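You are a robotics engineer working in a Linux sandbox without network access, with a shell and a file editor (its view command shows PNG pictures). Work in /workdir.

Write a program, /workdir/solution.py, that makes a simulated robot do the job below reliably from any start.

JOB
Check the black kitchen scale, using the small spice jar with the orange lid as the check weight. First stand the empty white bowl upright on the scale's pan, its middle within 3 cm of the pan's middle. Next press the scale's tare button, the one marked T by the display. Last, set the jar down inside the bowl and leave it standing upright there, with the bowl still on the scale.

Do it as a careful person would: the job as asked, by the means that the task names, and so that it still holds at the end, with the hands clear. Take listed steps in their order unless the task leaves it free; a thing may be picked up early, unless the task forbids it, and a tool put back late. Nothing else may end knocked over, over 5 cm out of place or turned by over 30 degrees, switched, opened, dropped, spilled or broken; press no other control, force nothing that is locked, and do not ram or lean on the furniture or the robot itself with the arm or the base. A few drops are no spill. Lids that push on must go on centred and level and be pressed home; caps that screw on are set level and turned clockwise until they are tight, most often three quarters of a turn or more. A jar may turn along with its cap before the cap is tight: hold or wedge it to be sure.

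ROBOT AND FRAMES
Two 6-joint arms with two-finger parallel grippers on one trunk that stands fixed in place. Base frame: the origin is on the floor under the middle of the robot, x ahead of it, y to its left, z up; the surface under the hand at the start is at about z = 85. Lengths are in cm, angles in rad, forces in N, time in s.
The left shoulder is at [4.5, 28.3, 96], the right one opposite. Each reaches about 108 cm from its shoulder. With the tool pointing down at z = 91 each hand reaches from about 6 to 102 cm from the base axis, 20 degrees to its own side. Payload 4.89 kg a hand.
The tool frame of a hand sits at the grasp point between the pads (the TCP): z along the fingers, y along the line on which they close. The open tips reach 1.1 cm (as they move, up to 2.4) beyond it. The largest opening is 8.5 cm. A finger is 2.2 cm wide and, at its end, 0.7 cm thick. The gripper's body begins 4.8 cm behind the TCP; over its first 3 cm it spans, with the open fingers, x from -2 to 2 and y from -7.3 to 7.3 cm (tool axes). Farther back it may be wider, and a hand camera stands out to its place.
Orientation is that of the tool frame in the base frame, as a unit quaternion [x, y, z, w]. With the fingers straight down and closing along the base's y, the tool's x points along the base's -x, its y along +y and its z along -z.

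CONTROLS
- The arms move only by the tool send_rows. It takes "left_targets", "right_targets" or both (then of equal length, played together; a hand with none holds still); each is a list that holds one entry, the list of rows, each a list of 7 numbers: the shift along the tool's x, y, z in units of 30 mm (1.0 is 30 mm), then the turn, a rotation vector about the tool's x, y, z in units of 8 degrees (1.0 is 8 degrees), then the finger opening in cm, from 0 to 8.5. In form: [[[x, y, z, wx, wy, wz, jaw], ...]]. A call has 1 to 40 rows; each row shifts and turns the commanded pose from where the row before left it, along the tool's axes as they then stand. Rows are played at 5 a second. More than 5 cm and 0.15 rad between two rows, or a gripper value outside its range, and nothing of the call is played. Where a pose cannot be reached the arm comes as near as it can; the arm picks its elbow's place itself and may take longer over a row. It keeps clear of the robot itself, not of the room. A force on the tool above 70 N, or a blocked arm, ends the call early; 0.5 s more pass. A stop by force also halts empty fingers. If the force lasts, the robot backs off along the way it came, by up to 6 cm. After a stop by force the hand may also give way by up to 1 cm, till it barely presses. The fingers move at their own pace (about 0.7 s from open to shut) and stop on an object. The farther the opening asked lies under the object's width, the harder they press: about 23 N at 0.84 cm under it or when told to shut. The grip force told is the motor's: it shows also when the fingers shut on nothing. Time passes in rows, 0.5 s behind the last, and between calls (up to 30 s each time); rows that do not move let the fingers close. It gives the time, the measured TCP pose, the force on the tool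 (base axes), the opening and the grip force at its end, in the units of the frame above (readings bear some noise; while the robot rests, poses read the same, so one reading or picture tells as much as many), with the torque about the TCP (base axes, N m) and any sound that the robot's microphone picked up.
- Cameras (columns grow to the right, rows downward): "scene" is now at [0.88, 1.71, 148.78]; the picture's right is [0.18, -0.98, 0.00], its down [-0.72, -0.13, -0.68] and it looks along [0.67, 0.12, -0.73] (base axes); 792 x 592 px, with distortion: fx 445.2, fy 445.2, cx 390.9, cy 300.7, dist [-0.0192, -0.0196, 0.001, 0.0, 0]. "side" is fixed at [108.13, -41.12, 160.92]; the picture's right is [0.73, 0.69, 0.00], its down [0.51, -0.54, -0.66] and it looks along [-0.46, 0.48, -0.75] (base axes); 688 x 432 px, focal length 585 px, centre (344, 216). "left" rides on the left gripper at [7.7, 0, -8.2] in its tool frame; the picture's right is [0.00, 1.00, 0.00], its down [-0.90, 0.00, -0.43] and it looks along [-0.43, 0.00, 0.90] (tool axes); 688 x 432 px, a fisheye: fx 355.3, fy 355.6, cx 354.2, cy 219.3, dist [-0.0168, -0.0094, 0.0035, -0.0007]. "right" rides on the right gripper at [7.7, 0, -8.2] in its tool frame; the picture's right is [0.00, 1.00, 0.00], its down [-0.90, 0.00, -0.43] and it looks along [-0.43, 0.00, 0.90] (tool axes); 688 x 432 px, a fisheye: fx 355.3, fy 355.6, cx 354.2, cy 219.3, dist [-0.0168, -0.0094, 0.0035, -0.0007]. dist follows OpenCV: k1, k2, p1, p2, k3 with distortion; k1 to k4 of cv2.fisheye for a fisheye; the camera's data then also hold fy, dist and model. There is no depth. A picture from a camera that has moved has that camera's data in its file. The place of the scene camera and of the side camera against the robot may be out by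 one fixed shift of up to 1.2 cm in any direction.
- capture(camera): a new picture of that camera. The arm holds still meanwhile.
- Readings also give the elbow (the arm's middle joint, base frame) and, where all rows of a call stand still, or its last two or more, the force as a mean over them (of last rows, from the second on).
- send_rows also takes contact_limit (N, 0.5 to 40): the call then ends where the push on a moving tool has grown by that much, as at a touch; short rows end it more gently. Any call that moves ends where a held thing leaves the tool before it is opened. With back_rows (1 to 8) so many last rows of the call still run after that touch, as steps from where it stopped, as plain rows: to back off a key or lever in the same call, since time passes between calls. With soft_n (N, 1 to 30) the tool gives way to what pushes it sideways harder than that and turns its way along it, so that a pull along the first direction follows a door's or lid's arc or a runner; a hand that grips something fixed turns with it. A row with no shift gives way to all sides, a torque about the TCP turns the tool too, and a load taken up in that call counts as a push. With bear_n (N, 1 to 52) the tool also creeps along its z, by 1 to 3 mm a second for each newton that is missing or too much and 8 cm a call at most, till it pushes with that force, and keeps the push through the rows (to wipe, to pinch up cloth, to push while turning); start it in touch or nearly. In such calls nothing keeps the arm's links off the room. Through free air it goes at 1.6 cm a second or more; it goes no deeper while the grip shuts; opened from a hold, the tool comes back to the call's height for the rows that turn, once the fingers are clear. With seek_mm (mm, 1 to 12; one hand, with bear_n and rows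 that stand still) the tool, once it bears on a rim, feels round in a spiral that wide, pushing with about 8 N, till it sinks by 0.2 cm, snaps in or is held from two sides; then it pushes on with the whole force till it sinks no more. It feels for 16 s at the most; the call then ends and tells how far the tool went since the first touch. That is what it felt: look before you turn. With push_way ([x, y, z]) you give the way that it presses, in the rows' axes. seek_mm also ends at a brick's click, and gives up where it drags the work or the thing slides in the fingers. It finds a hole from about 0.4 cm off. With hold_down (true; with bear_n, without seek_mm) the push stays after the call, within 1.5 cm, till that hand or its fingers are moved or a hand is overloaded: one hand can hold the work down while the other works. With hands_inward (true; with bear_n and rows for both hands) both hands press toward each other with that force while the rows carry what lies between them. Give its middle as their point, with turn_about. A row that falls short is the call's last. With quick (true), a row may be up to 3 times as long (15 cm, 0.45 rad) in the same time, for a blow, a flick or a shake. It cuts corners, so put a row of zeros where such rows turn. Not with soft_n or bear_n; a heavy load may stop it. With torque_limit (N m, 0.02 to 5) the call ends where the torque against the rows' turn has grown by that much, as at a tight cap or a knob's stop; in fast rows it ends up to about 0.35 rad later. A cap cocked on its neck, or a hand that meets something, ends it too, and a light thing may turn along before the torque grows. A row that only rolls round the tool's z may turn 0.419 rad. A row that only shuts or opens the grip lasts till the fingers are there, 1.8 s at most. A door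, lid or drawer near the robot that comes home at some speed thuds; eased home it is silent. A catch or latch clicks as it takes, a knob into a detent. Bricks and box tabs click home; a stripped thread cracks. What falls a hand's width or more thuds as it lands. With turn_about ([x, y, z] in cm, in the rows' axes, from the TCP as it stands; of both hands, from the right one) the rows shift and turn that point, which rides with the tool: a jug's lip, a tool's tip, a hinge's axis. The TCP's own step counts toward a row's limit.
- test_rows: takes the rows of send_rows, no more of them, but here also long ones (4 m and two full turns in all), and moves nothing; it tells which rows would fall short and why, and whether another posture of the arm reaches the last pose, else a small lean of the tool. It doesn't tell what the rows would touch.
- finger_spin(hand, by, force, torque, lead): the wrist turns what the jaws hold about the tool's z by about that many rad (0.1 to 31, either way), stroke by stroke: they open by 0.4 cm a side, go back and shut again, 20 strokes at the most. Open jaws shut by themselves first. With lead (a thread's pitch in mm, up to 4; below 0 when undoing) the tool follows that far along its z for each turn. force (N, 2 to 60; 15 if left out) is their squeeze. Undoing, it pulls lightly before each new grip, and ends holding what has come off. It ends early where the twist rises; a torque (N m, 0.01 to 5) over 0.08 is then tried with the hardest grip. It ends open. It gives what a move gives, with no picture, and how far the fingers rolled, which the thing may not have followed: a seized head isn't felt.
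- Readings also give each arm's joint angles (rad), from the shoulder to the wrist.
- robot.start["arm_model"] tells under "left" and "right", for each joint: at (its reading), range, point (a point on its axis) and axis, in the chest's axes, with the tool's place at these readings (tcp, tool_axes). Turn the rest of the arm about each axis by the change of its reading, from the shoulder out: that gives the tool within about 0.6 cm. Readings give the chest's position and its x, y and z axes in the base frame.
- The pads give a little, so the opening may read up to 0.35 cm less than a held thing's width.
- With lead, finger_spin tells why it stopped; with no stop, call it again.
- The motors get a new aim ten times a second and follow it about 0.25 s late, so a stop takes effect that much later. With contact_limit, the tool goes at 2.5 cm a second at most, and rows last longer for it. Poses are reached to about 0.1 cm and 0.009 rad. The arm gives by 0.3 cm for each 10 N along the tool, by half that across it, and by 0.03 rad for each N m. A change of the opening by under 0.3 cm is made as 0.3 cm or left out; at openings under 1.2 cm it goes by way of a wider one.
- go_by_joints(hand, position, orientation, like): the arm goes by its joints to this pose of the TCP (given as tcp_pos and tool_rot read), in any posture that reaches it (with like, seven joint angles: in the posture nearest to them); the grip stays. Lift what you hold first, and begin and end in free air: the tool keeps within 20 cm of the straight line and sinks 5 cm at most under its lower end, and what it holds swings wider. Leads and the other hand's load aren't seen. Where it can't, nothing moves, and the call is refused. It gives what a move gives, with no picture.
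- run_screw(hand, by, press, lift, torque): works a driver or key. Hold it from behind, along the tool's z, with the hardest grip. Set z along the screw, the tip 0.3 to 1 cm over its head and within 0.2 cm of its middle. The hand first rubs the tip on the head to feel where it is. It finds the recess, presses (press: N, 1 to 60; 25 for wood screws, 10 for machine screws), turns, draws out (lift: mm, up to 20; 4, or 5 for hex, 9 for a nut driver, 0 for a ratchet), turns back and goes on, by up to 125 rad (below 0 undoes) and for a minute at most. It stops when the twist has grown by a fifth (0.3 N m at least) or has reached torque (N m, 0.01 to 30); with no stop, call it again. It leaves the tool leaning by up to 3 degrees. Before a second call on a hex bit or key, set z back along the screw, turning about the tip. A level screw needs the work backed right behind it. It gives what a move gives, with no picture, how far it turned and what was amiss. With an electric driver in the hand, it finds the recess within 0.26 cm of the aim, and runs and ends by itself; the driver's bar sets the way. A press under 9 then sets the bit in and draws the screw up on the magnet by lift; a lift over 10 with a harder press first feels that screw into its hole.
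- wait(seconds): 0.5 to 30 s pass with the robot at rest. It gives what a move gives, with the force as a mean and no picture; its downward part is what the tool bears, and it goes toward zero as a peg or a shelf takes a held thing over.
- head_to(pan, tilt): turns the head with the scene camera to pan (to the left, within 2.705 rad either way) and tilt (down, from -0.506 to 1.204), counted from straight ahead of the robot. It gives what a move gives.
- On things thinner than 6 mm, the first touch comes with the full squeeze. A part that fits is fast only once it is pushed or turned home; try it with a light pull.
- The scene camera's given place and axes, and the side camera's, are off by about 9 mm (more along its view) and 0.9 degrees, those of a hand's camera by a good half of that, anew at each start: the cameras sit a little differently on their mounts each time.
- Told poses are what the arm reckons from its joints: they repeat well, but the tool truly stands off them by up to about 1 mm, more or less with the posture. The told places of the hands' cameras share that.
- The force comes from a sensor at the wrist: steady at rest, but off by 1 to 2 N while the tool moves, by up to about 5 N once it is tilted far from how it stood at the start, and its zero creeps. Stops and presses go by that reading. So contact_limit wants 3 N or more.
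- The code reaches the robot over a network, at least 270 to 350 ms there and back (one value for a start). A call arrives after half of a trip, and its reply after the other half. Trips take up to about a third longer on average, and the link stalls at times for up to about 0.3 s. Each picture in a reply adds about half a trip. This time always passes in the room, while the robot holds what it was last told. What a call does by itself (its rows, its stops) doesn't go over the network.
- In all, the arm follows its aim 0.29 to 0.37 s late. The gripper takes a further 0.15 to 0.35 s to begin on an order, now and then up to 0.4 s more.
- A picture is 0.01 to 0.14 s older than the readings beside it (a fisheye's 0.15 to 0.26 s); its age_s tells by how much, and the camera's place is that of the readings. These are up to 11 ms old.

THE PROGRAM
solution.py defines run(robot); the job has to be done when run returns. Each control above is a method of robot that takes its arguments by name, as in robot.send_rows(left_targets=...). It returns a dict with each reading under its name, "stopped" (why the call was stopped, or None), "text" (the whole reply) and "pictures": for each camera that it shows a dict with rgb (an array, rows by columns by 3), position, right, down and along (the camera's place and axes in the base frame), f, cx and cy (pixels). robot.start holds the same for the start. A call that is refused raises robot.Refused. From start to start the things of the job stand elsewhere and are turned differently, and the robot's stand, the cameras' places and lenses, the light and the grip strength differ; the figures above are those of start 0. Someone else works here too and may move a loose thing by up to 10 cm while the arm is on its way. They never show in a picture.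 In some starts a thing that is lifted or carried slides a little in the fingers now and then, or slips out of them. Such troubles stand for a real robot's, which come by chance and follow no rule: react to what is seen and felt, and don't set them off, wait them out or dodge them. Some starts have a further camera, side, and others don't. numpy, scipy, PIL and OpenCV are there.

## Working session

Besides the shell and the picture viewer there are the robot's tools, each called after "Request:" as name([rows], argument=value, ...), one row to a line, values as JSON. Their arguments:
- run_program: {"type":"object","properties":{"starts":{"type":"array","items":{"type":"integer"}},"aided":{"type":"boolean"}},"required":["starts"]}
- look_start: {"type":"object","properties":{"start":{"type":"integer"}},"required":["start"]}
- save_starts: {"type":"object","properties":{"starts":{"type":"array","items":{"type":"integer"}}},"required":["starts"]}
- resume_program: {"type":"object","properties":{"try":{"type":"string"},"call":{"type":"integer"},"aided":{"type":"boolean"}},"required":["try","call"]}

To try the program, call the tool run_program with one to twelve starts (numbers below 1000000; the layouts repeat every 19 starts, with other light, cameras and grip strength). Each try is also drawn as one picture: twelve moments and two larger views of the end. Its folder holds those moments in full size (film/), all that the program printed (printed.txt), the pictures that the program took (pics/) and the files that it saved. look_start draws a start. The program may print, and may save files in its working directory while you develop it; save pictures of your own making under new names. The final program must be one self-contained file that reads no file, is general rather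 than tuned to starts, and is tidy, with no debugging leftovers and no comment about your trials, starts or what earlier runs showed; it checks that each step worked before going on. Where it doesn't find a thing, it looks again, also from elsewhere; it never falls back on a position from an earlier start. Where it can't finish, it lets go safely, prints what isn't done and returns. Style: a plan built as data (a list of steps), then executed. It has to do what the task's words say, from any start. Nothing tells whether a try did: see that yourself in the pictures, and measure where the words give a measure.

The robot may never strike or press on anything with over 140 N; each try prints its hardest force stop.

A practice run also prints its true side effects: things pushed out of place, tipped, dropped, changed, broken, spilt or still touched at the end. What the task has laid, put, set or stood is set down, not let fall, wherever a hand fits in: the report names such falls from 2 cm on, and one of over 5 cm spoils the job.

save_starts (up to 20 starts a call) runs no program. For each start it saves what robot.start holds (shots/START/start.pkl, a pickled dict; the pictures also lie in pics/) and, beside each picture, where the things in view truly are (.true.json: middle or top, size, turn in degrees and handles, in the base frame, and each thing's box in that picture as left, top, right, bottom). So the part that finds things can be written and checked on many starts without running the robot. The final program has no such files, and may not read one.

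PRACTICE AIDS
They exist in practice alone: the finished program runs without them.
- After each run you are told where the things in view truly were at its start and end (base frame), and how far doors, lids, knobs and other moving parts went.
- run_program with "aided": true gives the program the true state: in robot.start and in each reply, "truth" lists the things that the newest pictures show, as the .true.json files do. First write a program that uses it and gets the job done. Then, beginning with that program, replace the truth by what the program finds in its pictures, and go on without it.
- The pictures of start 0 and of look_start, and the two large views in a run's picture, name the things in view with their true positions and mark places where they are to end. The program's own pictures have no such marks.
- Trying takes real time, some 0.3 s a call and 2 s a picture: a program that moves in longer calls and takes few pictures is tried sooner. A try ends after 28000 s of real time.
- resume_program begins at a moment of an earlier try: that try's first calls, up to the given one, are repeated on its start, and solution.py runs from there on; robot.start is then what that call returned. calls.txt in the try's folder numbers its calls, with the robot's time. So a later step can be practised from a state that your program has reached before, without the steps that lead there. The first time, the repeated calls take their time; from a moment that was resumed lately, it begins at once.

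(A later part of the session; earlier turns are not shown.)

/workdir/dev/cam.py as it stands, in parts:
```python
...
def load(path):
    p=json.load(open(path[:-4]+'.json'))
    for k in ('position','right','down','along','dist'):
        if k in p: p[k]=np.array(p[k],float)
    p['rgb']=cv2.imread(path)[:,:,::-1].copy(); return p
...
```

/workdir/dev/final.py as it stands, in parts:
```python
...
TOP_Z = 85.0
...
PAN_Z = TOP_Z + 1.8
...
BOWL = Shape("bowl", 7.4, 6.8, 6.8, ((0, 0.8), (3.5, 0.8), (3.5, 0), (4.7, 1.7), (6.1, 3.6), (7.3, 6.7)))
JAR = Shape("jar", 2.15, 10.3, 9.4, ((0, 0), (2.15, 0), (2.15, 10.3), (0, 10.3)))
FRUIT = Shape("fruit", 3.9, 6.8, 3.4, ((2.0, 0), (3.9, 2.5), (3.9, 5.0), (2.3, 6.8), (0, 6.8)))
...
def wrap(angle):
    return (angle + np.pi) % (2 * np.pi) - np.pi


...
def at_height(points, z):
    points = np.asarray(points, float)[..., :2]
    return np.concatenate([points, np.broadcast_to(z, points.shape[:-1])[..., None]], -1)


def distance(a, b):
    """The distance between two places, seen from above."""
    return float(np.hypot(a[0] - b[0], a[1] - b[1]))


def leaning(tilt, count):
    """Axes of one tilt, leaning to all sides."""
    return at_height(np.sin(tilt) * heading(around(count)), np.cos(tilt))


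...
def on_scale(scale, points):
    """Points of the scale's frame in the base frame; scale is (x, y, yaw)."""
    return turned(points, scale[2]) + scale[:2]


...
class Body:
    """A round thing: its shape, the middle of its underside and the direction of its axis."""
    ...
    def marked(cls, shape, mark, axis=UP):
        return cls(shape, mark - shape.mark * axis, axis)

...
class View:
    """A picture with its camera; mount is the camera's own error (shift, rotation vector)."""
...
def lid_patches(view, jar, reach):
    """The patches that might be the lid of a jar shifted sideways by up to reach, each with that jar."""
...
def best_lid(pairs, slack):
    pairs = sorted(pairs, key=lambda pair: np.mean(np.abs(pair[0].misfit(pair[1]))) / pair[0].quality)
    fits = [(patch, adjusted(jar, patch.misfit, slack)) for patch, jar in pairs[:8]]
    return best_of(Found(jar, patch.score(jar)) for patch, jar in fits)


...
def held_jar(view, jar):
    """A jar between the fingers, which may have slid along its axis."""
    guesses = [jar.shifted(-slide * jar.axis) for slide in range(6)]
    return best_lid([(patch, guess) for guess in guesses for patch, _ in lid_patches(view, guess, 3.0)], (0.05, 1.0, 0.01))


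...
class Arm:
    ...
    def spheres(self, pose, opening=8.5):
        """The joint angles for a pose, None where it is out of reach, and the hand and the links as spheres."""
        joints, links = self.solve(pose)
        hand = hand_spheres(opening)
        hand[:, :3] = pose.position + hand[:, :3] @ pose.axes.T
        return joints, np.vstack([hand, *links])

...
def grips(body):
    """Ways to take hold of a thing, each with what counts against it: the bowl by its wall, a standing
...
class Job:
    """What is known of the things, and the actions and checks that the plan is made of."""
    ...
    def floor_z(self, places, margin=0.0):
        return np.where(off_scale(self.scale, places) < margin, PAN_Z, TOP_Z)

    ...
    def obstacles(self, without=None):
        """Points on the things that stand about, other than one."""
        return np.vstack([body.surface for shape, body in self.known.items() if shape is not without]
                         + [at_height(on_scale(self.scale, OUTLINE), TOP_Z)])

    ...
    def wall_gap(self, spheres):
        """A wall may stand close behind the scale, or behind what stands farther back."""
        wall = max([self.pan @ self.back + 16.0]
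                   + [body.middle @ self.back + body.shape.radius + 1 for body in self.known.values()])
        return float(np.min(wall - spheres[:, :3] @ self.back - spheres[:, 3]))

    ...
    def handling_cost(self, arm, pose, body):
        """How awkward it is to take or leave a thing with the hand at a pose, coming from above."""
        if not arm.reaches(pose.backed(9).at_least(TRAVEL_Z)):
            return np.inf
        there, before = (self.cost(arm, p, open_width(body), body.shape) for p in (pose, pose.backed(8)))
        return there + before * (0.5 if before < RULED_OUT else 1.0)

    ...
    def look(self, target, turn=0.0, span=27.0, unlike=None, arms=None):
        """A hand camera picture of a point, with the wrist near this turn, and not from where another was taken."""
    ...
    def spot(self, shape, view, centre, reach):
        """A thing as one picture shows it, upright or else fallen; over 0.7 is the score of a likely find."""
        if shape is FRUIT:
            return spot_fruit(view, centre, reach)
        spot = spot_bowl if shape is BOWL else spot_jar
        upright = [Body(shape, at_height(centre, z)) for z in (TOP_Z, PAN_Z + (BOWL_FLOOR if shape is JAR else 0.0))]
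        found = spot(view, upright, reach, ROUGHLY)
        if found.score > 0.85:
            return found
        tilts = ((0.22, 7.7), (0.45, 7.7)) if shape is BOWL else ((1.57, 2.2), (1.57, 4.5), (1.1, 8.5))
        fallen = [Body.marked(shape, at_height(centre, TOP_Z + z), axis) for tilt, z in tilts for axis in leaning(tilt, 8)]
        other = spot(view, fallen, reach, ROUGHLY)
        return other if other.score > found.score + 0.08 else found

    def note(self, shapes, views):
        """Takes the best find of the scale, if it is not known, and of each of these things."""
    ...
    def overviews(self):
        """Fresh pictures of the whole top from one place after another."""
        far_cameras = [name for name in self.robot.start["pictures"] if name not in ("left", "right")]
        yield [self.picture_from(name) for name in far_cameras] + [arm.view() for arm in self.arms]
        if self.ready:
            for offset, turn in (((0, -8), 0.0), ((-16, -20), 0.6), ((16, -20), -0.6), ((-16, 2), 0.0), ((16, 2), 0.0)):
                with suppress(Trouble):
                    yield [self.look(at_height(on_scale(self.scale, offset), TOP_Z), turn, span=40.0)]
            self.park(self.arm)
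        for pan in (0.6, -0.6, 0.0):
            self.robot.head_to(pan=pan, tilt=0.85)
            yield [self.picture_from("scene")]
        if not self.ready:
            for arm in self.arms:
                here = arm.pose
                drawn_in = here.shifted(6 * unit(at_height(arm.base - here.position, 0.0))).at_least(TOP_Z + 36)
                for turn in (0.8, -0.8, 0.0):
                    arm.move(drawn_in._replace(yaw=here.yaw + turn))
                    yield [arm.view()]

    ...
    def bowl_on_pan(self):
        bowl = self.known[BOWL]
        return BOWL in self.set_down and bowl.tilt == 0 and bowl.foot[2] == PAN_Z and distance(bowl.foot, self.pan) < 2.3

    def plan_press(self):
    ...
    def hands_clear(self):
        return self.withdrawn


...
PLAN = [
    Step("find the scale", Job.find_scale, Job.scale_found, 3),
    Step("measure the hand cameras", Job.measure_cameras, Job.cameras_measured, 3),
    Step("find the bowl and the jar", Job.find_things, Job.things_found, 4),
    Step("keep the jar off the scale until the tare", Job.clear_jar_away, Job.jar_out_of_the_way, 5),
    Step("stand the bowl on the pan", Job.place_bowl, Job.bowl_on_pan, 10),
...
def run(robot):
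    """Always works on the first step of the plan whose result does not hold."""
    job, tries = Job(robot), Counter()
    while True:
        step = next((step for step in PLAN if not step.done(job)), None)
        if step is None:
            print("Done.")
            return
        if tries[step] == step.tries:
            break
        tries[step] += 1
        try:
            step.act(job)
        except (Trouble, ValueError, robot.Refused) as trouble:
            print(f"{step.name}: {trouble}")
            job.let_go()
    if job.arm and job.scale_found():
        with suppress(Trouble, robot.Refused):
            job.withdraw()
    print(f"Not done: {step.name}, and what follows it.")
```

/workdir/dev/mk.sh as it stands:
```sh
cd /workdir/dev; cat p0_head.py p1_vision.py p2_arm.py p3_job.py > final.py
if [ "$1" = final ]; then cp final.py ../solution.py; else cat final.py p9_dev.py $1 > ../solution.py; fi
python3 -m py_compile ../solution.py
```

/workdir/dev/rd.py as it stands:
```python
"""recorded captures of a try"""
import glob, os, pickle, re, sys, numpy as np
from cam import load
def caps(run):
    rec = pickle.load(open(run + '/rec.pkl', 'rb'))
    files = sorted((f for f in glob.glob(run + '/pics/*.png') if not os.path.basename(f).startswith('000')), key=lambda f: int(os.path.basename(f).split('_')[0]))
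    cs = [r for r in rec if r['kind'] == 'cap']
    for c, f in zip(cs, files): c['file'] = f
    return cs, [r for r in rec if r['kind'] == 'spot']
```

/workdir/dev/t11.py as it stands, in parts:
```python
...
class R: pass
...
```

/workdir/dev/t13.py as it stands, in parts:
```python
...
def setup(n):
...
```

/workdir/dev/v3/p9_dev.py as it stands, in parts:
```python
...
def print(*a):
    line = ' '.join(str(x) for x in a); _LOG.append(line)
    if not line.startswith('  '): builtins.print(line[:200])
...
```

Request:
run_program(starts=[45,46,47,48,49,50], aided=true)

```text
start 45: the program ran to its end; ended at 289 s after 130 calls; force stops 0; side effects: none; picture: runs/015_start45/film.png
truly, at the start (base frame, cm): cereal bowl middle [85.7, -10.7, 88.4], turned 165.0 degrees; kitchen scale pan top [72.8, 4.9, 86.8], turned -45.0 degrees; kitchen scale tare button middle [69.3, -6.4, 86.9], slid to -0.0 (shut 0.0, open 0.2); spice jar middle [56.3, 13.7, 90.0], turned 150.0 degrees; cereal bowl top [85.7, -10.7, 85.8], turned 165.0 degrees; lid middle [56.3, 13.7, 94.4], turned 150.0 degrees; apple middle [64.4, 24.8, 88.3], turned -135.0 degrees; side plate middle [91.9, -49.5, 92.0], turned -135.0 degrees; kitchen scale middle [71.5, 3.6, 85.9], turned -45.0 degrees
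truly, at the end (base frame, cm): cereal bowl middle [72.9, 5.3, 90.2], turned 166.0 degrees; kitchen scale pan top [72.8, 4.9, 86.8], turned -45.0 degrees; kitchen scale tare button middle [69.3, -6.4, 86.9], slid to -0.0 (shut 0.0, open 0.2); spice jar middle [72.9, 5.2, 92.6], turned 148.0 degrees; cereal bowl top [72.9, 5.3, 87.6], turned 166.0 degrees; apple middle [64.4, 24.8, 88.3], turned -135.0 degrees
truly, parts that move: kitchen scale tare button slides from 0 (shut) to 2 (open) mm: -0 at the start, -0 to 1.2 on the way, -0 at the end; top drawer slides from 0 (shut) to 475 (open) mm: 0 at the start, 0 to 0 on the way, 0 at the end; second drawer slides from 0 (shut) to 475 (open) mm: 0 at the start, 0 to 0 on the way, 0 at the end
DROP halfon dist 12.7 z 89.5 tilt 0.07
stand the bowl on the pan: the bowl slipped out of the fingers
stand the bowl on the pan: the bowl has been moved
slid: jar by [ 0.  -0.1  3.7], tilt now 0
stand the jar in the bowl: the jar has slid too far in the fingers
Done.

start 46: the program ran to its end; ended at 248 s after 114 calls; force stops 0; side effects: none; picture: runs/015_start46/film.png
truly, at the start (base frame, cm): cereal bowl middle [79.1, -18.4, 88.4], turned -137.0 degrees; kitchen scale pan top [75.6, 7.7, 86.8], turned -45.0 degrees; kitchen scale tare button middle [72.1, -3.5, 86.9], slid to -0.0 (shut 0.0, open 0.2); spice jar middle [53.8, 19.6, 90.0], turned 45.0 degrees; cereal bowl top [79.1, -18.4, 85.8], turned -137.0 degrees; lid middle [53.8, 19.6, 94.4], turned 45.0 degrees; apple middle [67.2, 27.6, 88.3], turned -135.0 degrees; kitchen scale middle [74.3, 6.4, 85.9], turned -45.0 degrees
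truly, at the end (base frame, cm): cereal bowl middle [75.5, 7.9, 90.2], turned -137.0 degrees; kitchen scale pan top [75.6, 7.7, 86.8], turned -45.0 degrees; kitchen scale tare button middle [72.1, -3.5, 86.9], slid to -0.0 (shut 0.0, open 0.2); spice jar middle [75.5, 7.5, 92.6], turned 45.0 degrees; cereal bowl top [75.5, 7.9, 87.6], turned -137.0 degrees; apple middle [67.2, 27.6, 88.3], turned -135.0 degrees
truly, parts that move: kitchen scale tare button slides from 0 (shut) to 2 (open) mm: -0 at the start, -0 to 1.1 on the way, -0 at the end; top drawer slides from 0 (shut) to 475 (open) mm: 0 at the start, 0 to 0 on the way, 0 at the end; second drawer slides from 0 (shut) to 475 (open) mm: 0 at the start, 0 to 0 on the way, 0 at the end
stand the bowl on the pan: the bowl has been moved
DROP offpan dist 4.5 z 89.4 tilt 0.00
slid: bowl by [-0.1 -0.8  1.8], tilt now 5
stand the bowl on the pan: slid
slid: bowl by [-0.  -1.9  1.4], tilt now 10
slid: bowl by [ 0.1 -1.9 -0.2], tilt now 11
Done.

start 47: the program ran to its end; ended at 231 s after 105 calls; force stops 0; side effects: none; picture: runs/015_start47/film.png
truly, at the start (base frame, cm): cereal bowl middle [92.1, -5.0, 88.4], turned 25.0 degrees; kitchen scale pan top [75.4, 7.6, 86.8], turned -45.0 degrees; kitchen scale tare button middle [72.0, -3.7, 86.9], slid to -0.0 (shut 0.0, open 0.2); spice jar middle [52.0, 6.1, 90.0], turned 46.0 degrees; cereal bowl top [92.1, -5.0, 85.8], turned 25.0 degrees; lid middle [52.0, 6.1, 94.4], turned 46.0 degrees; apple middle [67.1, 27.5, 88.3], turned -135.0 degrees; kitchen scale middle [74.2, 6.3, 85.9], turned -45.0 degrees
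truly, at the end (base frame, cm): cereal bowl middle [75.7, 7.7, 90.2], turned 20.0 degrees; kitchen scale pan top [75.4, 7.6, 86.8], turned -45.0 degrees; kitchen scale tare button middle [72.0, -3.7, 86.9], slid to -0.0 (shut 0.0, open 0.2); spice jar middle [75.8, 7.6, 92.6], turned 46.0 degrees; cereal bowl top [75.7, 7.7, 87.6], turned 20.0 degrees; apple middle [67.1, 27.5, 88.3], turned -135.0 degrees
truly, parts that move: kitchen scale tare button slides from 0 (shut) to 2 (open) mm: -0 at the start, -0 to 1.1 on the way, -0 at the end; top drawer slides from 0 (shut) to 475 (open) mm: 0 at the start, 0 to 0 on the way, 0 at the end
stand the bowl on the pan: the bowl has been moved
DROP halfon dist 11.8 z 89.5 tilt 0.07
stand the bowl on the pan: the bowl slipped out of the fingers
Done.

start 48: the program ran to its end; ended at 248 s after 102 calls; force stops 0; side effects: none; picture: runs/015_start48/film.png
truly, at the start (base frame, cm): cereal bowl middle [78.4, -17.9, 88.4], turned 140.0 degrees; kitchen scale pan top [69.7, 1.9, 86.8], turned -45.0 degrees; kitchen scale tare button middle [66.3, -9.4, 86.9], slid to -0.0 (shut 0.0, open 0.2); spice jar middle [58.1, 8.7, 90.0], turned 175.0 degrees; cereal bowl top [78.4, -17.9, 85.8], turned 140.0 degrees; lid middle [58.1, 8.7, 94.4], turned 175.0 degrees; apple middle [61.4, 21.8, 88.3], turned -135.0 degrees; kitchen scale middle [68.4, 0.6, 85.9], turned -45.0 degrees; side plate middle [91.9, -49.5, 92.0], turned -135.0 degrees
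truly, at the end (base frame, cm): cereal bowl middle [69.8, 2.2, 90.2], turned 140.0 degrees; kitchen scale pan top [69.7, 1.9, 86.8], turned -45.0 degrees; kitchen scale tare button middle [66.3, -9.4, 86.9], slid to -0.0 (shut 0.0, open 0.2); spice jar middle [69.8, 2.2, 92.6], turned -36.0 degrees; cereal bowl top [69.8, 2.2, 87.6], turned 140.0 degrees; apple middle [61.4, 21.8, 88.3], turned -135.0 degrees; lid middle [69.8, 2.2, 97.0], turned -36.0 degrees
truly, parts that move: kitchen scale tare button slides from 0 (shut) to 2 (open) mm: -0 at the start, -0 to 1.2 on the way, -0 at the end; top drawer slides from 0 (shut) to 475 (open) mm: 0 at the start, 0 to 0 on the way, 0 at the end; second drawer slides from 0 (shut) to 475 (open) mm: 0 at the start, 0 to 0 on the way, 0 at the end
DROP beside dist 11.2 z 95.3 tilt 0.07
stand the jar in the bowl: the jar slipped out of the fingers
Done.

start 49: the program ran to its end; ended at 247 s after 110 calls; force stops 0; side effects: spice jar tipped; spice jar was dropped, not set down; picture: runs/015_start49/film.png
truly, at the start (base frame, cm): cereal bowl middle [79.2, -19.8, 88.4], turned -135.0 degrees; kitchen scale pan top [73.4, -0.1, 86.8], turned -45.0 degrees; kitchen scale tare button middle [69.9, -11.4, 86.9], slid to -0.0 (shut 0.0, open 0.2); spice jar middle [62.3, 8.7, 90.0], turned 166.0 degrees; cereal bowl top [79.2, -19.8, 85.8], turned -135.0 degrees; lid middle [62.3, 8.7, 94.4], turned 166.0 degrees; apple middle [65.1, 19.8, 88.3], turned -135.0 degrees; kitchen scale middle [72.1, -1.4, 85.9], turned -45.0 degrees
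truly, at the end (base frame, cm): cereal bowl middle [73.4, 0.3, 90.2], turned -137.0 degrees; kitchen scale pan top [73.4, -0.1, 86.8], turned -45.0 degrees; kitchen scale tare button middle [69.9, -11.4, 86.9], slid to -0.0 (shut 0.0, open 0.2); spice jar middle [71.5, 18.2, 87.1], turned -42.0 degrees; cereal bowl top [73.4, 0.3, 87.6], turned -137.0 degrees; apple middle [65.0, 19.9, 88.3], turned -135.0 degrees
truly, parts that move: kitchen scale tare button slides from 0 (shut) to 2 (open) mm: -0 at the start, -0 to 1.2 on the way, -0 at the end; top drawer slides from 0 (shut) to 475 (open) mm: 0 at the start, 0 to 0 on the way, 0 at the end; second drawer slides from 0 (shut) to 475 (open) mm: 0 at the start, 0 to 0 on the way, 0 at the end
DROP beside dist 12.5 z 93.0 tilt -0.11
stand the jar in the bowl: the jar slipped out of the fingers
stand the jar in the bowl: there is no room or reach to carry the jar
stand the jar in the bowl: there is no room or reach to carry the jar
stand the jar in the bowl: there is no room or reach to carry the jar
stand the jar in the bowl: there is no room or reach to carry the jar
stand the jar in the bowl: there is no room or reach to carry the jar
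stand the jar in the bowl: there is no room or reach to carry the jar
stand the jar in the bowl: there is no room or reach to carry the jar
stand the jar in the bowl: there is no room or reach to carry the jar
stand the jar in the bowl: there is no room or reach to carry the jar
Not done: stand the jar in the bowl, and what follows it.

start 50: the program ran to its end; ended at 203 s after 98 calls; force stops 0; side effects: none; picture: runs/015_start50/film.png
truly, at the start (base frame, cm): cereal bowl middle [72.3, 39.4, 88.4], turned -2.0 degrees; kitchen scale pan top [53.0, 62.6, 86.8], turned 0.0 degrees; kitchen scale tare button middle [58.5, 52.2, 86.9], slid to -0.0 (shut 0.0, open 0.2); spice jar middle [44.6, 44.2, 90.0], turned -153.0 degrees; cereal bowl top [72.3, 39.4, 85.8], turned -2.0 degrees; lid middle [44.6, 44.2, 94.4], turned -153.0 degrees; apple middle [33.0, 70.8, 88.3], turned -90.0 degrees; kitchen scale middle [53.0, 60.8, 85.9], turned 0.0 degrees
truly, at the end (base frame, cm): cereal bowl middle [52.6, 62.9, 90.2], turned 20.0 degrees; kitchen scale pan top [53.0, 62.6, 86.8], turned 0.0 degrees; kitchen scale tare button middle [58.5, 52.2, 86.9], slid to -0.0 (shut 0.0, open 0.2); spice jar middle [52.5, 62.9, 92.6], turned -153.0 degrees; cereal bowl top [52.6, 62.9, 87.6], turned 20.0 degrees; lid middle [52.5, 62.9, 97.0], turned -153.0 degrees; kitchen scale middle [53.0, 60.8, 85.9], turned 0.0 degrees; apple middle [33.0, 70.8, 88.3], turned -90.0 degrees
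truly, parts that move: kitchen scale tare button slides from 0 (shut) to 2 (open) mm: -0 at the start, -0 to 1.4 on the way, -0 at the end; top drawer slides from 0 (shut) to 475 (open) mm: 0 at the start, 0 to 0 on the way, 0 at the end
DROP halfon dist 12.6 z 89.6 tilt -0.09
slid: bowl by [ 0.8 -0.7  2. ], tilt now 4
stand the bowl on the pan: slid
slid: bowl by [-0.  -2.   1.3], tilt now 12
slid: bowl by [-0.2 -2.   0.5], tilt now 13
Done.
```

```bash
cd /workdir; sed -n '/DROP/,$p' runs/015_start49/trace.txt | grep -v "spot_" | cut -c1-170 | head -40; ls runs/015_start49/pics | tail -3; python3 - <<'E'
from PIL import Image
import glob
f=sorted(glob.glob('/workdir/runs/015_start49/pics/*.png'))[-2:]
im=[Image.open(x) for x in f]
W=Image.new('RGB',(sum(i.width for i in im),im[0].height)); x=0
for i in im: W.paste(i,(x,0)); x+=i.width
W.save('/workdir/dev/a.png')
E
```

```text
DROP beside dist 12.5 z 93.0 tilt -0.11
  #67 t153.0 r n3 cl [63.54, 7.97, 99.93] F [0.0, 0.6, 0.3] op 5.13 0.1  
  #68 t155.0 r n3 cl [63.54, 7.97, 99.93] F [0.1, 0.6, 0.2] op 3.23 0.0  
stand the jar in the bowl: the jar slipped out of the fingers
  #69 t157.4 r n6 cl [62.72, 7.97, 106.91] F [-0.2, 0.7, -0.3] op 3.23 0.1  
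  #70 t160.6 r n9 cl [72.55, -0.72, 110.92] F [0.2, 0.5, 0.1] op 8.51 0.1  
  #71 cap right c[73.4, 0.3, 90.2]/0 s[71.5, 18.2, 87.1]/91
  #72 t164.5 r n10 cl [72.05, 0.44, 111.05] F [0.3, 0.0, -0.2] op 8.51 0.0  
  #73 cap right c[73.4, 0.3, 90.2]/0 s[71.5, 18.2, 87.1]/91
    fit_bowl mid [73.4  0.3 90.2] tilt 2 score 1.00 err 0.04
  #74 t168.6 r n11 cl [63.24, 7.93, 115.95] F [0.4, 0.3, -0.3] op 8.51 0.0  
  #75 cap right c[73.4, 0.3, 90.2]/0 s[71.5, 18.2, 87.1]/91
  #76 t172.6 r n10 cl [67.47, 17.44, 103.55] F [-0.9, 1.5, 1.2] op 8.51 0.1  
  #77 cap right c[73.4, 0.3, 90.2]/0 s[71.5, 18.2, 87.1]/91
    fit_jar mid [71.8 18.2 87.1] tilt 87 score 0.54 err 0.23
    fit_jar mid [74.3 21.6 83. ] tilt 0 score 0.48 err 6.11
    fit_jar mid [77.1 22.4 84.6] tilt 48 score 0.50 err 7.64
    fit_jar mid [74.6 24.4 84.2] tilt 43 score 0.47 err 7.62
    fit_jar mid [74.6 24.4 84.2] tilt 43 score 0.46 err 7.62
    fit_jar mid [73.8 19.7 83.7] tilt 30 score 0.51 err 4.44
    fit_jar mid [73.8 19.7 83.7] tilt 30 score 0.51 err 4.44
    fit_jar mid [73.8 19.7 83.7] tilt 30 score 0.51 err 4.45
    fit_jar mid [77.1 22.5 84.6] tilt 49 score 0.51 err 7.65
    fit_jar mid [76.6 24.9 87.6] tilt 94 score 0.53 err 8.62
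    fit_jar mid [74.6 24.4 84.2] tilt 43 score 0.46 err 7.61
    fit_jar mid [71.8 18.2 87.1] tilt 87 score 0.54 err 0.23
    fit_jar mid [71.8 18.2 87.1] tilt 87 score 0.54 err 0.23
    fit_jar mid [73.8 19.7 83.7] tilt 30 score 0.51 err 4.45
stand the jar in the bowl: there is no room or reach to carry the jar
  #78 t177.0 r n9 cl [71.5, 15.73, 103.54] F [0.3, 0.9, 0.4] op 8.51 0.0  
  #79 cap right c[73.4, 0.3, 90.2]/0 s[71.5, 18.2, 87.1]/91
  #80 t180.9 r n9 cl [68.13, 17.77, 103.45] F [-0.1, 1.8, 0.7] op 8.51 0.0  
  #81 cap right c[73.4, 0.3, 90.2]/0 s[71.5, 18.2, 87.1]/91
    fit_jar mid [72.1 18.3 86.7] tilt 86 score 0.58 err 0.68
    fit_jar mid [74.5 21.7 82.8] tilt 0 score 0.45 err 6.37
    fit_jar mid [77.3 22.6 84.4] tilt 49 score 0.52 err 7.94
    fit_jar mid [74.6 24.6 84.3] tilt 48 score 0.48 err 7.79
    fit_jar mid [74.6 24.6 84.3] tilt 48 score 0.48 err 7.80
    fit_jar mid [73.9 20.5 83.1] tilt 18 score 0.46 err 5.31
    fit_jar mid [73.9 20.5 83.1] tilt 19 score 0.46 err 5.31
134_right.png
137_right.json
137_right.png
```

View /workdir/dev/a.png

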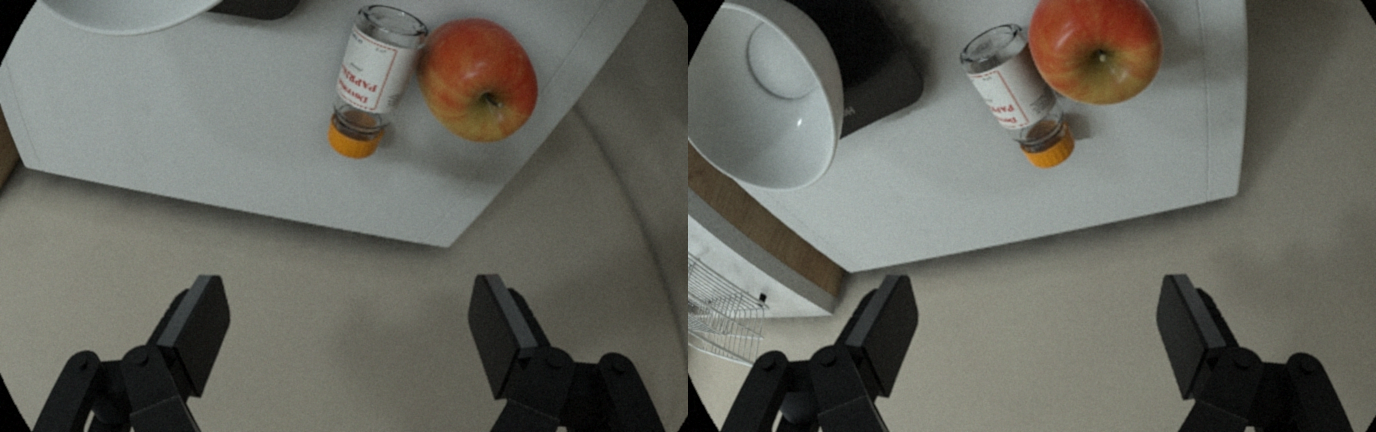

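```bash
cd /workdir/dev; cat t11.py | head -20; cat > t14.py <<'E'
import pickle, numpy as np
from final import *
from t13 import setup
np.set_printoptions(precision=2,suppress=True,linewidth=200)
r=pickle.load(open('../runs/015_start49/rec.pkl','rb'))
x=[k for k in r if k['n']==79][0]
J=setup(49%19); J.scale=x['scale']
J.known={s:Body(s,*x['known'][s.name]) for s in (BOWL,JAR,FRUIT)}
print(x['known'],x['truth']['apple'],x['truth']['spice jar'])
body=J.known[JAR]
for arm in J.arms:
    out=[]
    for g,a in grips(body):
        j,s=arm.spheres(g,6.0)
        if j is None: continue
        c,rad=s[:,:3],s[:,3]
        out.append((J.handling_cost(arm,g,body)+a,(g.position-body.foot)@body.axis,np.linalg.norm(g.tilt),J.wall_gap(s),np.min(cdist(c,J.obstacles(JAR)).min(1)-rad),np.min(c[:,2]-rad-J.floor_z(c,rad))))
    out=np.array(sorted(out)); print(arm.hand); print(out[:8]); print(out[np.argsort(-out[:,4])[:5]])
E
python3 t14.py
```

```text
import pickle, glob, numpy as np, sys, os
from final import *
from rd import caps
class R: pass
def job(n):
    r=R(); r.start=pickle.load(open('../shots/%d/start.pkl'%(n%19),'rb')); r.capture=lambda camera: r.start
    return Job(r)
def gaps(J,arm,pose):
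    s=arm.solve(pose)
    if s is None: return None
    back=heading(J.scale[2]+np.pi/2)
    hand=hand_spheres(8.5); hand[:,:3]=pose.position+hand[:,:3]@pose.axes.T
    w=J.scale[:2]@back+18
    return np.round(w-s[1][:,:2]@back-s[1][:,3],1), round(float(np.min(w-hand[:,:2]@back-hand[:,3])),1), np.round(s[1][:,2]), round(J.wall_gap(np.vstack([hand,s[1]])),1)
if __name__=='__main__':
  J=job(39); cs=caps('../runs/011_start39')[0]
  for c in cs:
    if c['n'] in (77,81):
        J.scale=c['scale']; J.known={s:Body(s,*c['known'][s.name]) for s in (BOWL,JAR,FRUIT) if s.name in c['known']}
        p=Pose(*c['pose']['left']); print(c['n'],p,gaps(J,J.arms[0],p), J.known.keys().__len__())
{'bowl': (array([73.35,  0.39, 86.8 ]), array([0., 0., 1.])), 'jar': (array([68.75, 13.99, 87.15]), array([0.58, 0.81, 0.  ])), 'fruit': (array([64.85, 19.55, 85.  ]), array([0., 0., 1.]))} {'name': 'apple', 'centre': [65.0, 19.9, 88.3], 'size': [7.5, 7.5, 6.5], 'yaw': -135.0, 'tilt': 0, 'foot_top_z': [85.0, 91.5]} {'name': 'spice jar', 'centre': [71.5, 18.2, 87.1], 'size': [4.3, 4.3, 10.0], 'yaw': -42.0, 'tilt': 91, 'foot_top_z': [84.0, 90.2]}
left
[[372.5    7.12   0.17 -12.29   0.53   0.5 ]
 [373.72   7.12   0.17 -12.3    0.53   0.5 ]
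 [402.7    9.6    0.17 -14.28   2.73   1.  ]
 [403.99   9.6    0.17 -14.29   2.73   1.  ]
 [434.22   2.62   0.17  -8.72  -1.71   0.5 ]
 [435.3    2.62   0.17  -8.73  -1.71   0.5 ]
 [444.9    4.12   0.17  -9.91  -1.08   0.5 ]
 [446.03   4.12   0.17  -9.92  -1.08   0.5 ]]
[[500.12   9.83   0.37 -18.38   2.76   0.9 ]
 [501.62   9.83   0.37 -18.39   2.76   0.9 ]
 [403.99   9.6    0.17 -14.29   2.73   1.  ]
 [402.7    9.6    0.17 -14.28   2.73   1.  ]
 [616.23  10.05   0.57 -22.42   2.7    0.84]]
right
[]Traceback (most recent call last):
  File "/workdir/dev/t14.py", line 18, in <module>
    out=np.array(sorted(out)); print(arm.hand); print(out[:8]); print(out[np.argsort(-out[:,4])[:5]])
                                                                                      ~~~^^^^^
IndexError: too many indices for array: array is 1-dimensional, but 2 were indexed
```

```bash
cd /workdir/dev; python3 - <<'E'
def sub(fn, a, b):
    s=open(fn).read(); assert s.count(a)==1,(fn,a,s.count(a)); open(fn,'w').write(s.replace(a,b))
sub('p1_vision.py','''    return best_lid([(patch, guess) for guess in guesses for patch, _ in lid_patches(view, guess, 3.0)], (0.05, 1.0, 0.01))
''','''    pairs = [(patch, guess) for guess in guesses for patch, _ in lid_patches(view, guess, 3.0)]
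    return best_lid(pairs, (0.05, 1.0, 0.01))
''')
sub('p3_job.py','''            for offset, turn in (((0, -8), 0.0), ((-16, -20), 0.6), ((16, -20), -0.6), ((-16, 2), 0.0), ((16, 2), 0.0)):
                with suppress(Trouble):
                    yield [self.look(at_height(on_scale(self.scale, offset), TOP_Z), turn, span=40.0)]
''','''            for x, y, turn in ((0, -8, 0.0), (-16, -20, 0.6), (16, -20, -0.6), (-16, 2, 0.0), (16, 2, 0.0)):
                with suppress(Trouble):
                    yield [self.look(at_height(on_scale(self.scale, (x, y)), TOP_Z), turn, span=40.0)]
''')
sub('p3_job.py','''        fallen = [Body.marked(shape, at_height(centre, TOP_Z + z), axis) for tilt, z in tilts for axis in leaning(tilt, 8)]
''','''        fallen = [Body.marked(shape, at_height(centre, TOP_Z + z), axis)
                  for tilt, z in tilts for axis in leaning(tilt, 8)]
''')
sub('p3_job.py','''        return BOWL in self.set_down and bowl.tilt == 0 and bowl.foot[2] == PAN_Z and distance(bowl.foot, self.pan) < 2.3
''','''        return (BOWL in self.set_down and bowl.tilt == 0 and bowl.foot[2] == PAN_Z
                and distance(bowl.foot, self.pan) < 2.3)
''')
sub('p3_job.py','''    print(f"Not done: {step.name}, and what follows it.")
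''','''    left = PLAN[PLAN.index(step):-1 if job.hands_clear() else None]
    print("Not done: " + "; ".join(step.name for step in left) + ".")
''')
E
sh mk.sh; awk 'length>120{print FILENAME": "FNR": "length}' p0*.py p1*.py p2*.py p3*.py; python3 - <<'E'
import re,ast
s=open('/workdir/dev/final.py').read()
t=ast.parse(s)
names=set()
for n in ast.walk(t):
    if isinstance(n,(ast.FunctionDef,ast.ClassDef)): names.add(n.name)
    if isinstance(n,ast.Name) and isinstance(n.ctx,ast.Store): names.add(n.id)
    if isinstance(n,ast.Attribute) and isinstance(n.ctx,ast.Store): names.add(n.attr)
    if isinstance(n,ast.alias): names.add(n.asname or n.name)
    if isinstance(n,ast.arg): names.add(n.arg)
print([k for k in names if len(re.findall(r'\b%s\b'%k,s))<2])
E
for d in ../runs/0*_start*; do if ! ls $d/pics | grep -q side; then echo -n "$(basename $d) "; fi; done; echo; for n in $(seq 0 18); do ls ../shots/$n/pics | grep -q side || echo -n "$n "; done
cat > x_blind.py <<'E'

# ---- practice-only: hide things from some pictures, to exercise the search
_note = Job.note
def _blind(self, shapes, views):
    self._n = getattr(self, '_n', 0) + 1
    if shapes == [FRUIT]: return _note(self, shapes, views)
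    if self.scale is None and self._n <= 7:
        print('blind to all', self._n); return
    if JAR in shapes:
        self._j = getattr(self, '_j', 0) + 1
        if self._j <= 6:
            print('blind to jar', self._j); shapes = [s for s in shapes if s is not JAR]
    return _note(self, shapes, views)
Job.note = _blind
E
sh mk.sh x_blind.py
```

```text
['run']
013_start41 ls: cannot access '../runs/013_start41/pics': No such file or directory
```

Request:
run_program(starts=[51,52], aided=true)

```text
start 51: the program ran to its end; ended at 259 s after 126 calls; force stops 0; side effects: none; picture: runs/016_start51/film.png
truly, at the start (base frame, cm): cereal bowl middle [93.0, -3.7, 88.4], turned -20.0 degrees; kitchen scale pan top [76.5, 8.6, 86.8], turned -45.0 degrees; kitchen scale tare button middle [73.0, -2.6, 86.9], slid to -0.0 (shut 0.0, open 0.2); spice jar middle [58.1, -9.5, 90.0], turned 177.0 degrees; cereal bowl top [93.0, -3.7, 85.8], turned -20.0 degrees; lid middle [58.1, -9.5, 94.4], turned 177.0 degrees; apple middle [68.2, 28.6, 88.3], turned -135.0 degrees; kitchen scale middle [75.2, 7.4, 85.9], turned -45.0 degrees
truly, at the end (base frame, cm): cereal bowl middle [76.9, 8.6, 90.2], turned -21.0 degrees; kitchen scale pan top [76.5, 8.6, 86.8], turned -45.0 degrees; kitchen scale tare button middle [73.0, -2.6, 86.9], slid to -0.0 (shut 0.0, open 0.2); spice jar middle [76.7, 8.4, 92.6], turned 172.0 degrees; cereal bowl top [76.9, 8.6, 87.6], turned -21.0 degrees; apple middle [68.2, 28.6, 88.3], turned -135.0 degrees
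truly, parts that move: kitchen scale tare button slides from 0 (shut) to 2 (open) mm: -0 at the start, -0 to 1.2 on the way, -0 at the end
blind to all 1
blind to all 2
blind to all 3
blind to all 4
blind to all 5
blind to all 6
blind to all 7
blind to jar 1
blind to jar 2
blind to jar 3
blind to jar 4
blind to jar 5
blind to jar 6
stand the bowl on the pan: the bowl has been moved
Done.

start 52: the program ran to its end; ended at 206 s after 108 calls; force stops 0; side effects: none; picture: runs/016_start52/film.png
truly, at the start (base frame, cm): cereal bowl middle [72.4, 58.0, 88.4], turned 88.0 degrees; kitchen scale pan top [53.0, 57.8, 86.8], turned 0.0 degrees; kitchen scale tare button middle [58.5, 47.4, 86.9], slid to -0.0 (shut 0.0, open 0.2); spice jar middle [42.2, 40.4, 90.0], turned 147.0 degrees; cereal bowl top [72.4, 58.0, 85.8], turned 88.0 degrees; lid middle [42.2, 40.4, 94.4], turned 147.0 degrees; kitchen scale middle [53.0, 56.0, 85.9], turned 0.0 degrees; apple middle [33.0, 66.0, 88.3], turned -90.0 degrees
truly, at the end (base frame, cm): cereal bowl middle [53.0, 58.3, 90.2], turned 88.0 degrees; kitchen scale pan top [53.0, 57.8, 86.8], turned 0.0 degrees; kitchen scale tare button middle [58.5, 47.4, 86.9], slid to -0.0 (shut 0.0, open 0.2); spice jar middle [52.9, 58.4, 92.6], turned 147.0 degrees; cereal bowl top [53.0, 58.3, 87.6], turned 88.0 degrees; lid middle [52.9, 58.4, 97.0], turned 147.0 degrees; kitchen scale middle [53.0, 56.0, 85.9], turned 0.0 degrees; apple middle [33.0, 66.0, 88.3], turned -90.0 degrees
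truly, parts that move: kitchen scale tare button slides from 0 (shut) to 2 (open) mm: -0 at the start, -0 to 1.4 on the way, -0 at the end; top drawer slides from 0 (shut) to 475 (open) mm: 0 at the start, 0 to 0 on the way, 0 at the end
blind to all 1
blind to all 2
blind to all 3
blind to all 4
blind to all 5
blind to all 6
blind to all 7
blind to jar 1
blind to jar 2
blind to jar 3
blind to jar 4
blind to jar 5
blind to jar 6
Done.
```

```bash
cd /workdir/dev; cat > t15.py <<'E'
import pickle, json, glob, time, os, numpy as np
from final import *
from t11 import R
for d in sorted(glob.glob('../shots/*'),key=lambda s:int(s.split('/')[-1])):
    r=R(); r.start=pickle.load(open(d+'/start.pkl','rb')); r.capture=lambda camera: r.start
    had='side' in r.start['pictures']; r.start['pictures'].pop('side',None)
    T={}
    for f in glob.glob(d+'/**/*.true.json',recursive=True):
        x=json.load(open(f))
        for o in (x if isinstance(x,list) else x.get('things',[])):
            if 'centre' in o: T[o['name']]=o
    J=Job(r); J.note([BOWL,JAR,FRUIT],[View(p) for p in r.start['pictures'].values()])
    e=lambda s,n: '%.1f'%distance(J.known[s].middle,T[n]['centre']) if s in J.known and n in T else '-'
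    print(d.split('/')[-1],had,'scale', '-' if J.scale is None else '%.1f %.2f'%(distance(J.scale,T['kitchen scale']['centre']),wrap(J.scale[2]-np.radians(T['kitchen scale']['yaw']))), 'bowl',e(BOWL,'cereal bowl'),'jar',e(JAR,'spice jar'),'fruit',e(FRUIT,'apple'))
E
python3 t15.py
cat > x_noside.py <<'E'

# ---- practice-only: no side camera
_run2 = run
def run(robot):
    robot.start['pictures'].pop('side', None)
    _run2(robot)
E
sh mk.sh x_noside.py
```

```text
0 True scale 0.2 -0.01 bowl 0.4 jar 0.1 fruit 1.8
1 True scale 1.0 0.01 bowl 1.1 jar 1.6 fruit 3.2
2 True scale 2.0 0.01 bowl 0.9 jar 0.2 fruit 2.4
3 True scale 1.3 -0.02 bowl 1.7 jar 0.9 fruit 1.5
4 True scale 1.1 -0.01 bowl 1.6 jar 1.0 fruit 4.3
5 True scale 1.9 -0.00 bowl 2.2 jar 1.8 fruit 2.2
6 True scale 0.6 0.00 bowl 0.5 jar 1.0 fruit 2.2
7 True scale 0.5 0.01 bowl 1.1 jar 2.6 fruit 0.4
8 True scale 2.7 -0.02 bowl 1.1 jar 1.2 fruit 0.9
9 True scale 1.0 -0.01 bowl 0.7 jar 0.6 fruit 1.8
10 True scale 1.0 0.01 bowl 2.1 jar 0.8 fruit 1.8
11 True scale 0.3 -0.00 bowl 0.7 jar 1.3 fruit 0.8
12 True scale 1.1 -0.00 bowl 3.0 jar 5.0 fruit 2.3
13 True scale 0.4 -0.01 bowl 2.3 jar 0.1 fruit 4.8
14 True scale - bowl - jar - fruit -
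15 True scale 1.6 -0.01 bowl 0.8 jar 0.8 fruit 1.1
16 True scale 0.3 -0.01 bowl 0.1 jar 0.2 fruit 0.2
17 True scale 0.4 -0.01 bowl 0.7 jar 0.4 fruit 2.2
18 True scale 3.0 -0.02 bowl 0.9 jar 0.9 fruit 2.1
19 True scale 1.3 0.02 bowl 1.1 jar 2.2 fruit 1.3
20 True scale 0.4 0.01 bowl 0.8 jar 3.6 fruit 1.6
21 True scale 0.9 0.00 bowl 1.8 jar 0.1 fruit 0.7
22 True scale 0.2 0.01 bowl 0.7 jar 0.5 fruit 1.4
23 True scale 2.4 0.01 bowl 2.4 jar 1.9 fruit 1.8
24 True scale 1.4 0.00 bowl 1.2 jar 2.3 fruit 1.6
25 True scale 0.6 -0.01 bowl 0.7 jar 1.2 fruit 0.6
26 True scale 1.4 -0.00 bowl 1.0 jar 0.3 fruit 0.4
27 True scale 0.7 -0.00 bowl 1.3 jar 0.6 fruit 2.7
28 True scale 1.0 -0.01 bowl 2.4 jar 2.0 fruit 2.4
29 True scale 4.9 -0.00 bowl 1.0 jar 1.5 fruit 3.3
30 True scale 0.7 0.00 bowl 0.2 jar 1.5 fruit 1.1
31 True scale - bowl - jar - fruit -
32 True scale 0.2 -0.02 bowl 0.3 jar 0.4 fruit 0.2
33 True scale 0.3 -0.01 bowl 1.3 jar 0.6 fruit 0.9
34 True scale 0.7 0.00 bowl 0.7 jar 1.3 fruit 1.0
35 True scale 0.3 0.00 bowl 0.7 jar 0.4 fruit 0.3
36 True scale 1.2 0.01 bowl 0.4 jar 1.4 fruit 3.5
37 True scale 1.3 0.01 bowl 0.4 jar 4.8 fruit 1.5
```

Request:
run_program(starts=[14,31], aided=true)

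```text
start 14: the program ran to its end; ended at 179 s after 87 calls; force stops 0; side effects: none; picture: runs/017_start14/film.png
truly, at the start (base frame, cm): cereal bowl middle [72.4, 58.0, 88.4], turned 88.0 degrees; kitchen scale pan top [53.0, 57.8, 86.8], turned 0.0 degrees; kitchen scale tare button middle [58.5, 47.4, 86.9], slid to -0.0 (shut 0.0, open 0.2); spice jar middle [42.2, 40.4, 90.0], turned 147.0 degrees; cereal bowl top [72.4, 58.0, 85.8], turned 88.0 degrees; lid middle [42.2, 40.4, 94.4], turned 147.0 degrees; apple middle [33.0, 66.0, 88.3], turned -90.0 degrees; kitchen scale middle [53.0, 56.0, 85.9], turned 0.0 degrees
truly, at the end (base frame, cm): cereal bowl middle [52.9, 58.0, 90.2], turned 88.0 degrees; kitchen scale pan top [53.0, 57.8, 86.8], turned 0.0 degrees; kitchen scale tare button middle [58.5, 47.4, 86.9], slid to -0.0 (shut 0.0, open 0.2); spice jar middle [53.1, 57.8, 92.6], turned 146.0 degrees; cereal bowl top [52.9, 58.0, 87.6], turned 88.0 degrees; lid middle [53.1, 57.8, 97.0], turned 146.0 degrees; kitchen scale middle [53.0, 56.0, 85.9], turned 0.0 degrees; apple middle [33.0, 66.0, 88.3], turned -90.0 degrees
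truly, parts that move: kitchen scale tare button slides from 0 (shut) to 2 (open) mm: -0 at the start, -0 to 1.3 on the way, -0 at the end; top drawer slides from 0 (shut) to 475 (open) mm: 0 at the start, 0 to 0 on the way, 0 at the end
Done.

start 31: the program ran to its end; ended at 183 s after 89 calls; force stops 0; side effects: none; picture: runs/017_start31/film.png
truly, at the start (base frame, cm): cereal bowl middle [72.3, 39.4, 88.4], turned -2.0 degrees; kitchen scale pan top [53.0, 62.6, 86.8], turned 0.0 degrees; kitchen scale tare button middle [58.5, 52.2, 86.9], slid to -0.0 (shut 0.0, open 0.2); spice jar middle [44.6, 44.2, 90.0], turned -153.0 degrees; cereal bowl top [72.3, 39.4, 85.8], turned -2.0 degrees; lid middle [44.6, 44.2, 94.4], turned -153.0 degrees; apple middle [33.0, 70.8, 88.3], turned -90.0 degrees; kitchen scale middle [53.0, 60.8, 85.9], turned 0.0 degrees
truly, at the end (base frame, cm): cereal bowl middle [52.9, 62.9, 90.2], turned 0.0 degrees; kitchen scale pan top [53.0, 62.6, 86.8], turned 0.0 degrees; kitchen scale tare button middle [58.5, 52.2, 86.9], slid to -0.0 (shut 0.0, open 0.2); spice jar middle [52.9, 62.8, 92.6], turned -153.0 degrees; cereal bowl top [52.9, 62.9, 87.6], turned 0.0 degrees; lid middle [52.9, 62.8, 97.0], turned -153.0 degrees; kitchen scale middle [53.0, 60.8, 85.9], turned 0.0 degrees; apple middle [33.0, 70.8, 88.3], turned -90.0 degrees
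truly, parts that move: kitchen scale tare button slides from 0 (shut) to 2 (open) mm: -0 at the start, -0 to 1.5 on the way, -0 at the end; top drawer slides from 0 (shut) to 475 (open) mm: 0 at the start, 0 to 0 on the way, 0 at the end
Done.
```

```bash
cd /workdir/dev; sh mk.sh; tail -4 ../solution.py
```

```text
    except Exception:
        _LOG.append(traceback.format_exc()); raise
    finally:
        open('trace.txt', 'w').write('\n'.join(_LOG) + '\n'); pickle.dump(_REC, open('rec.pkl', 'wb'))
```

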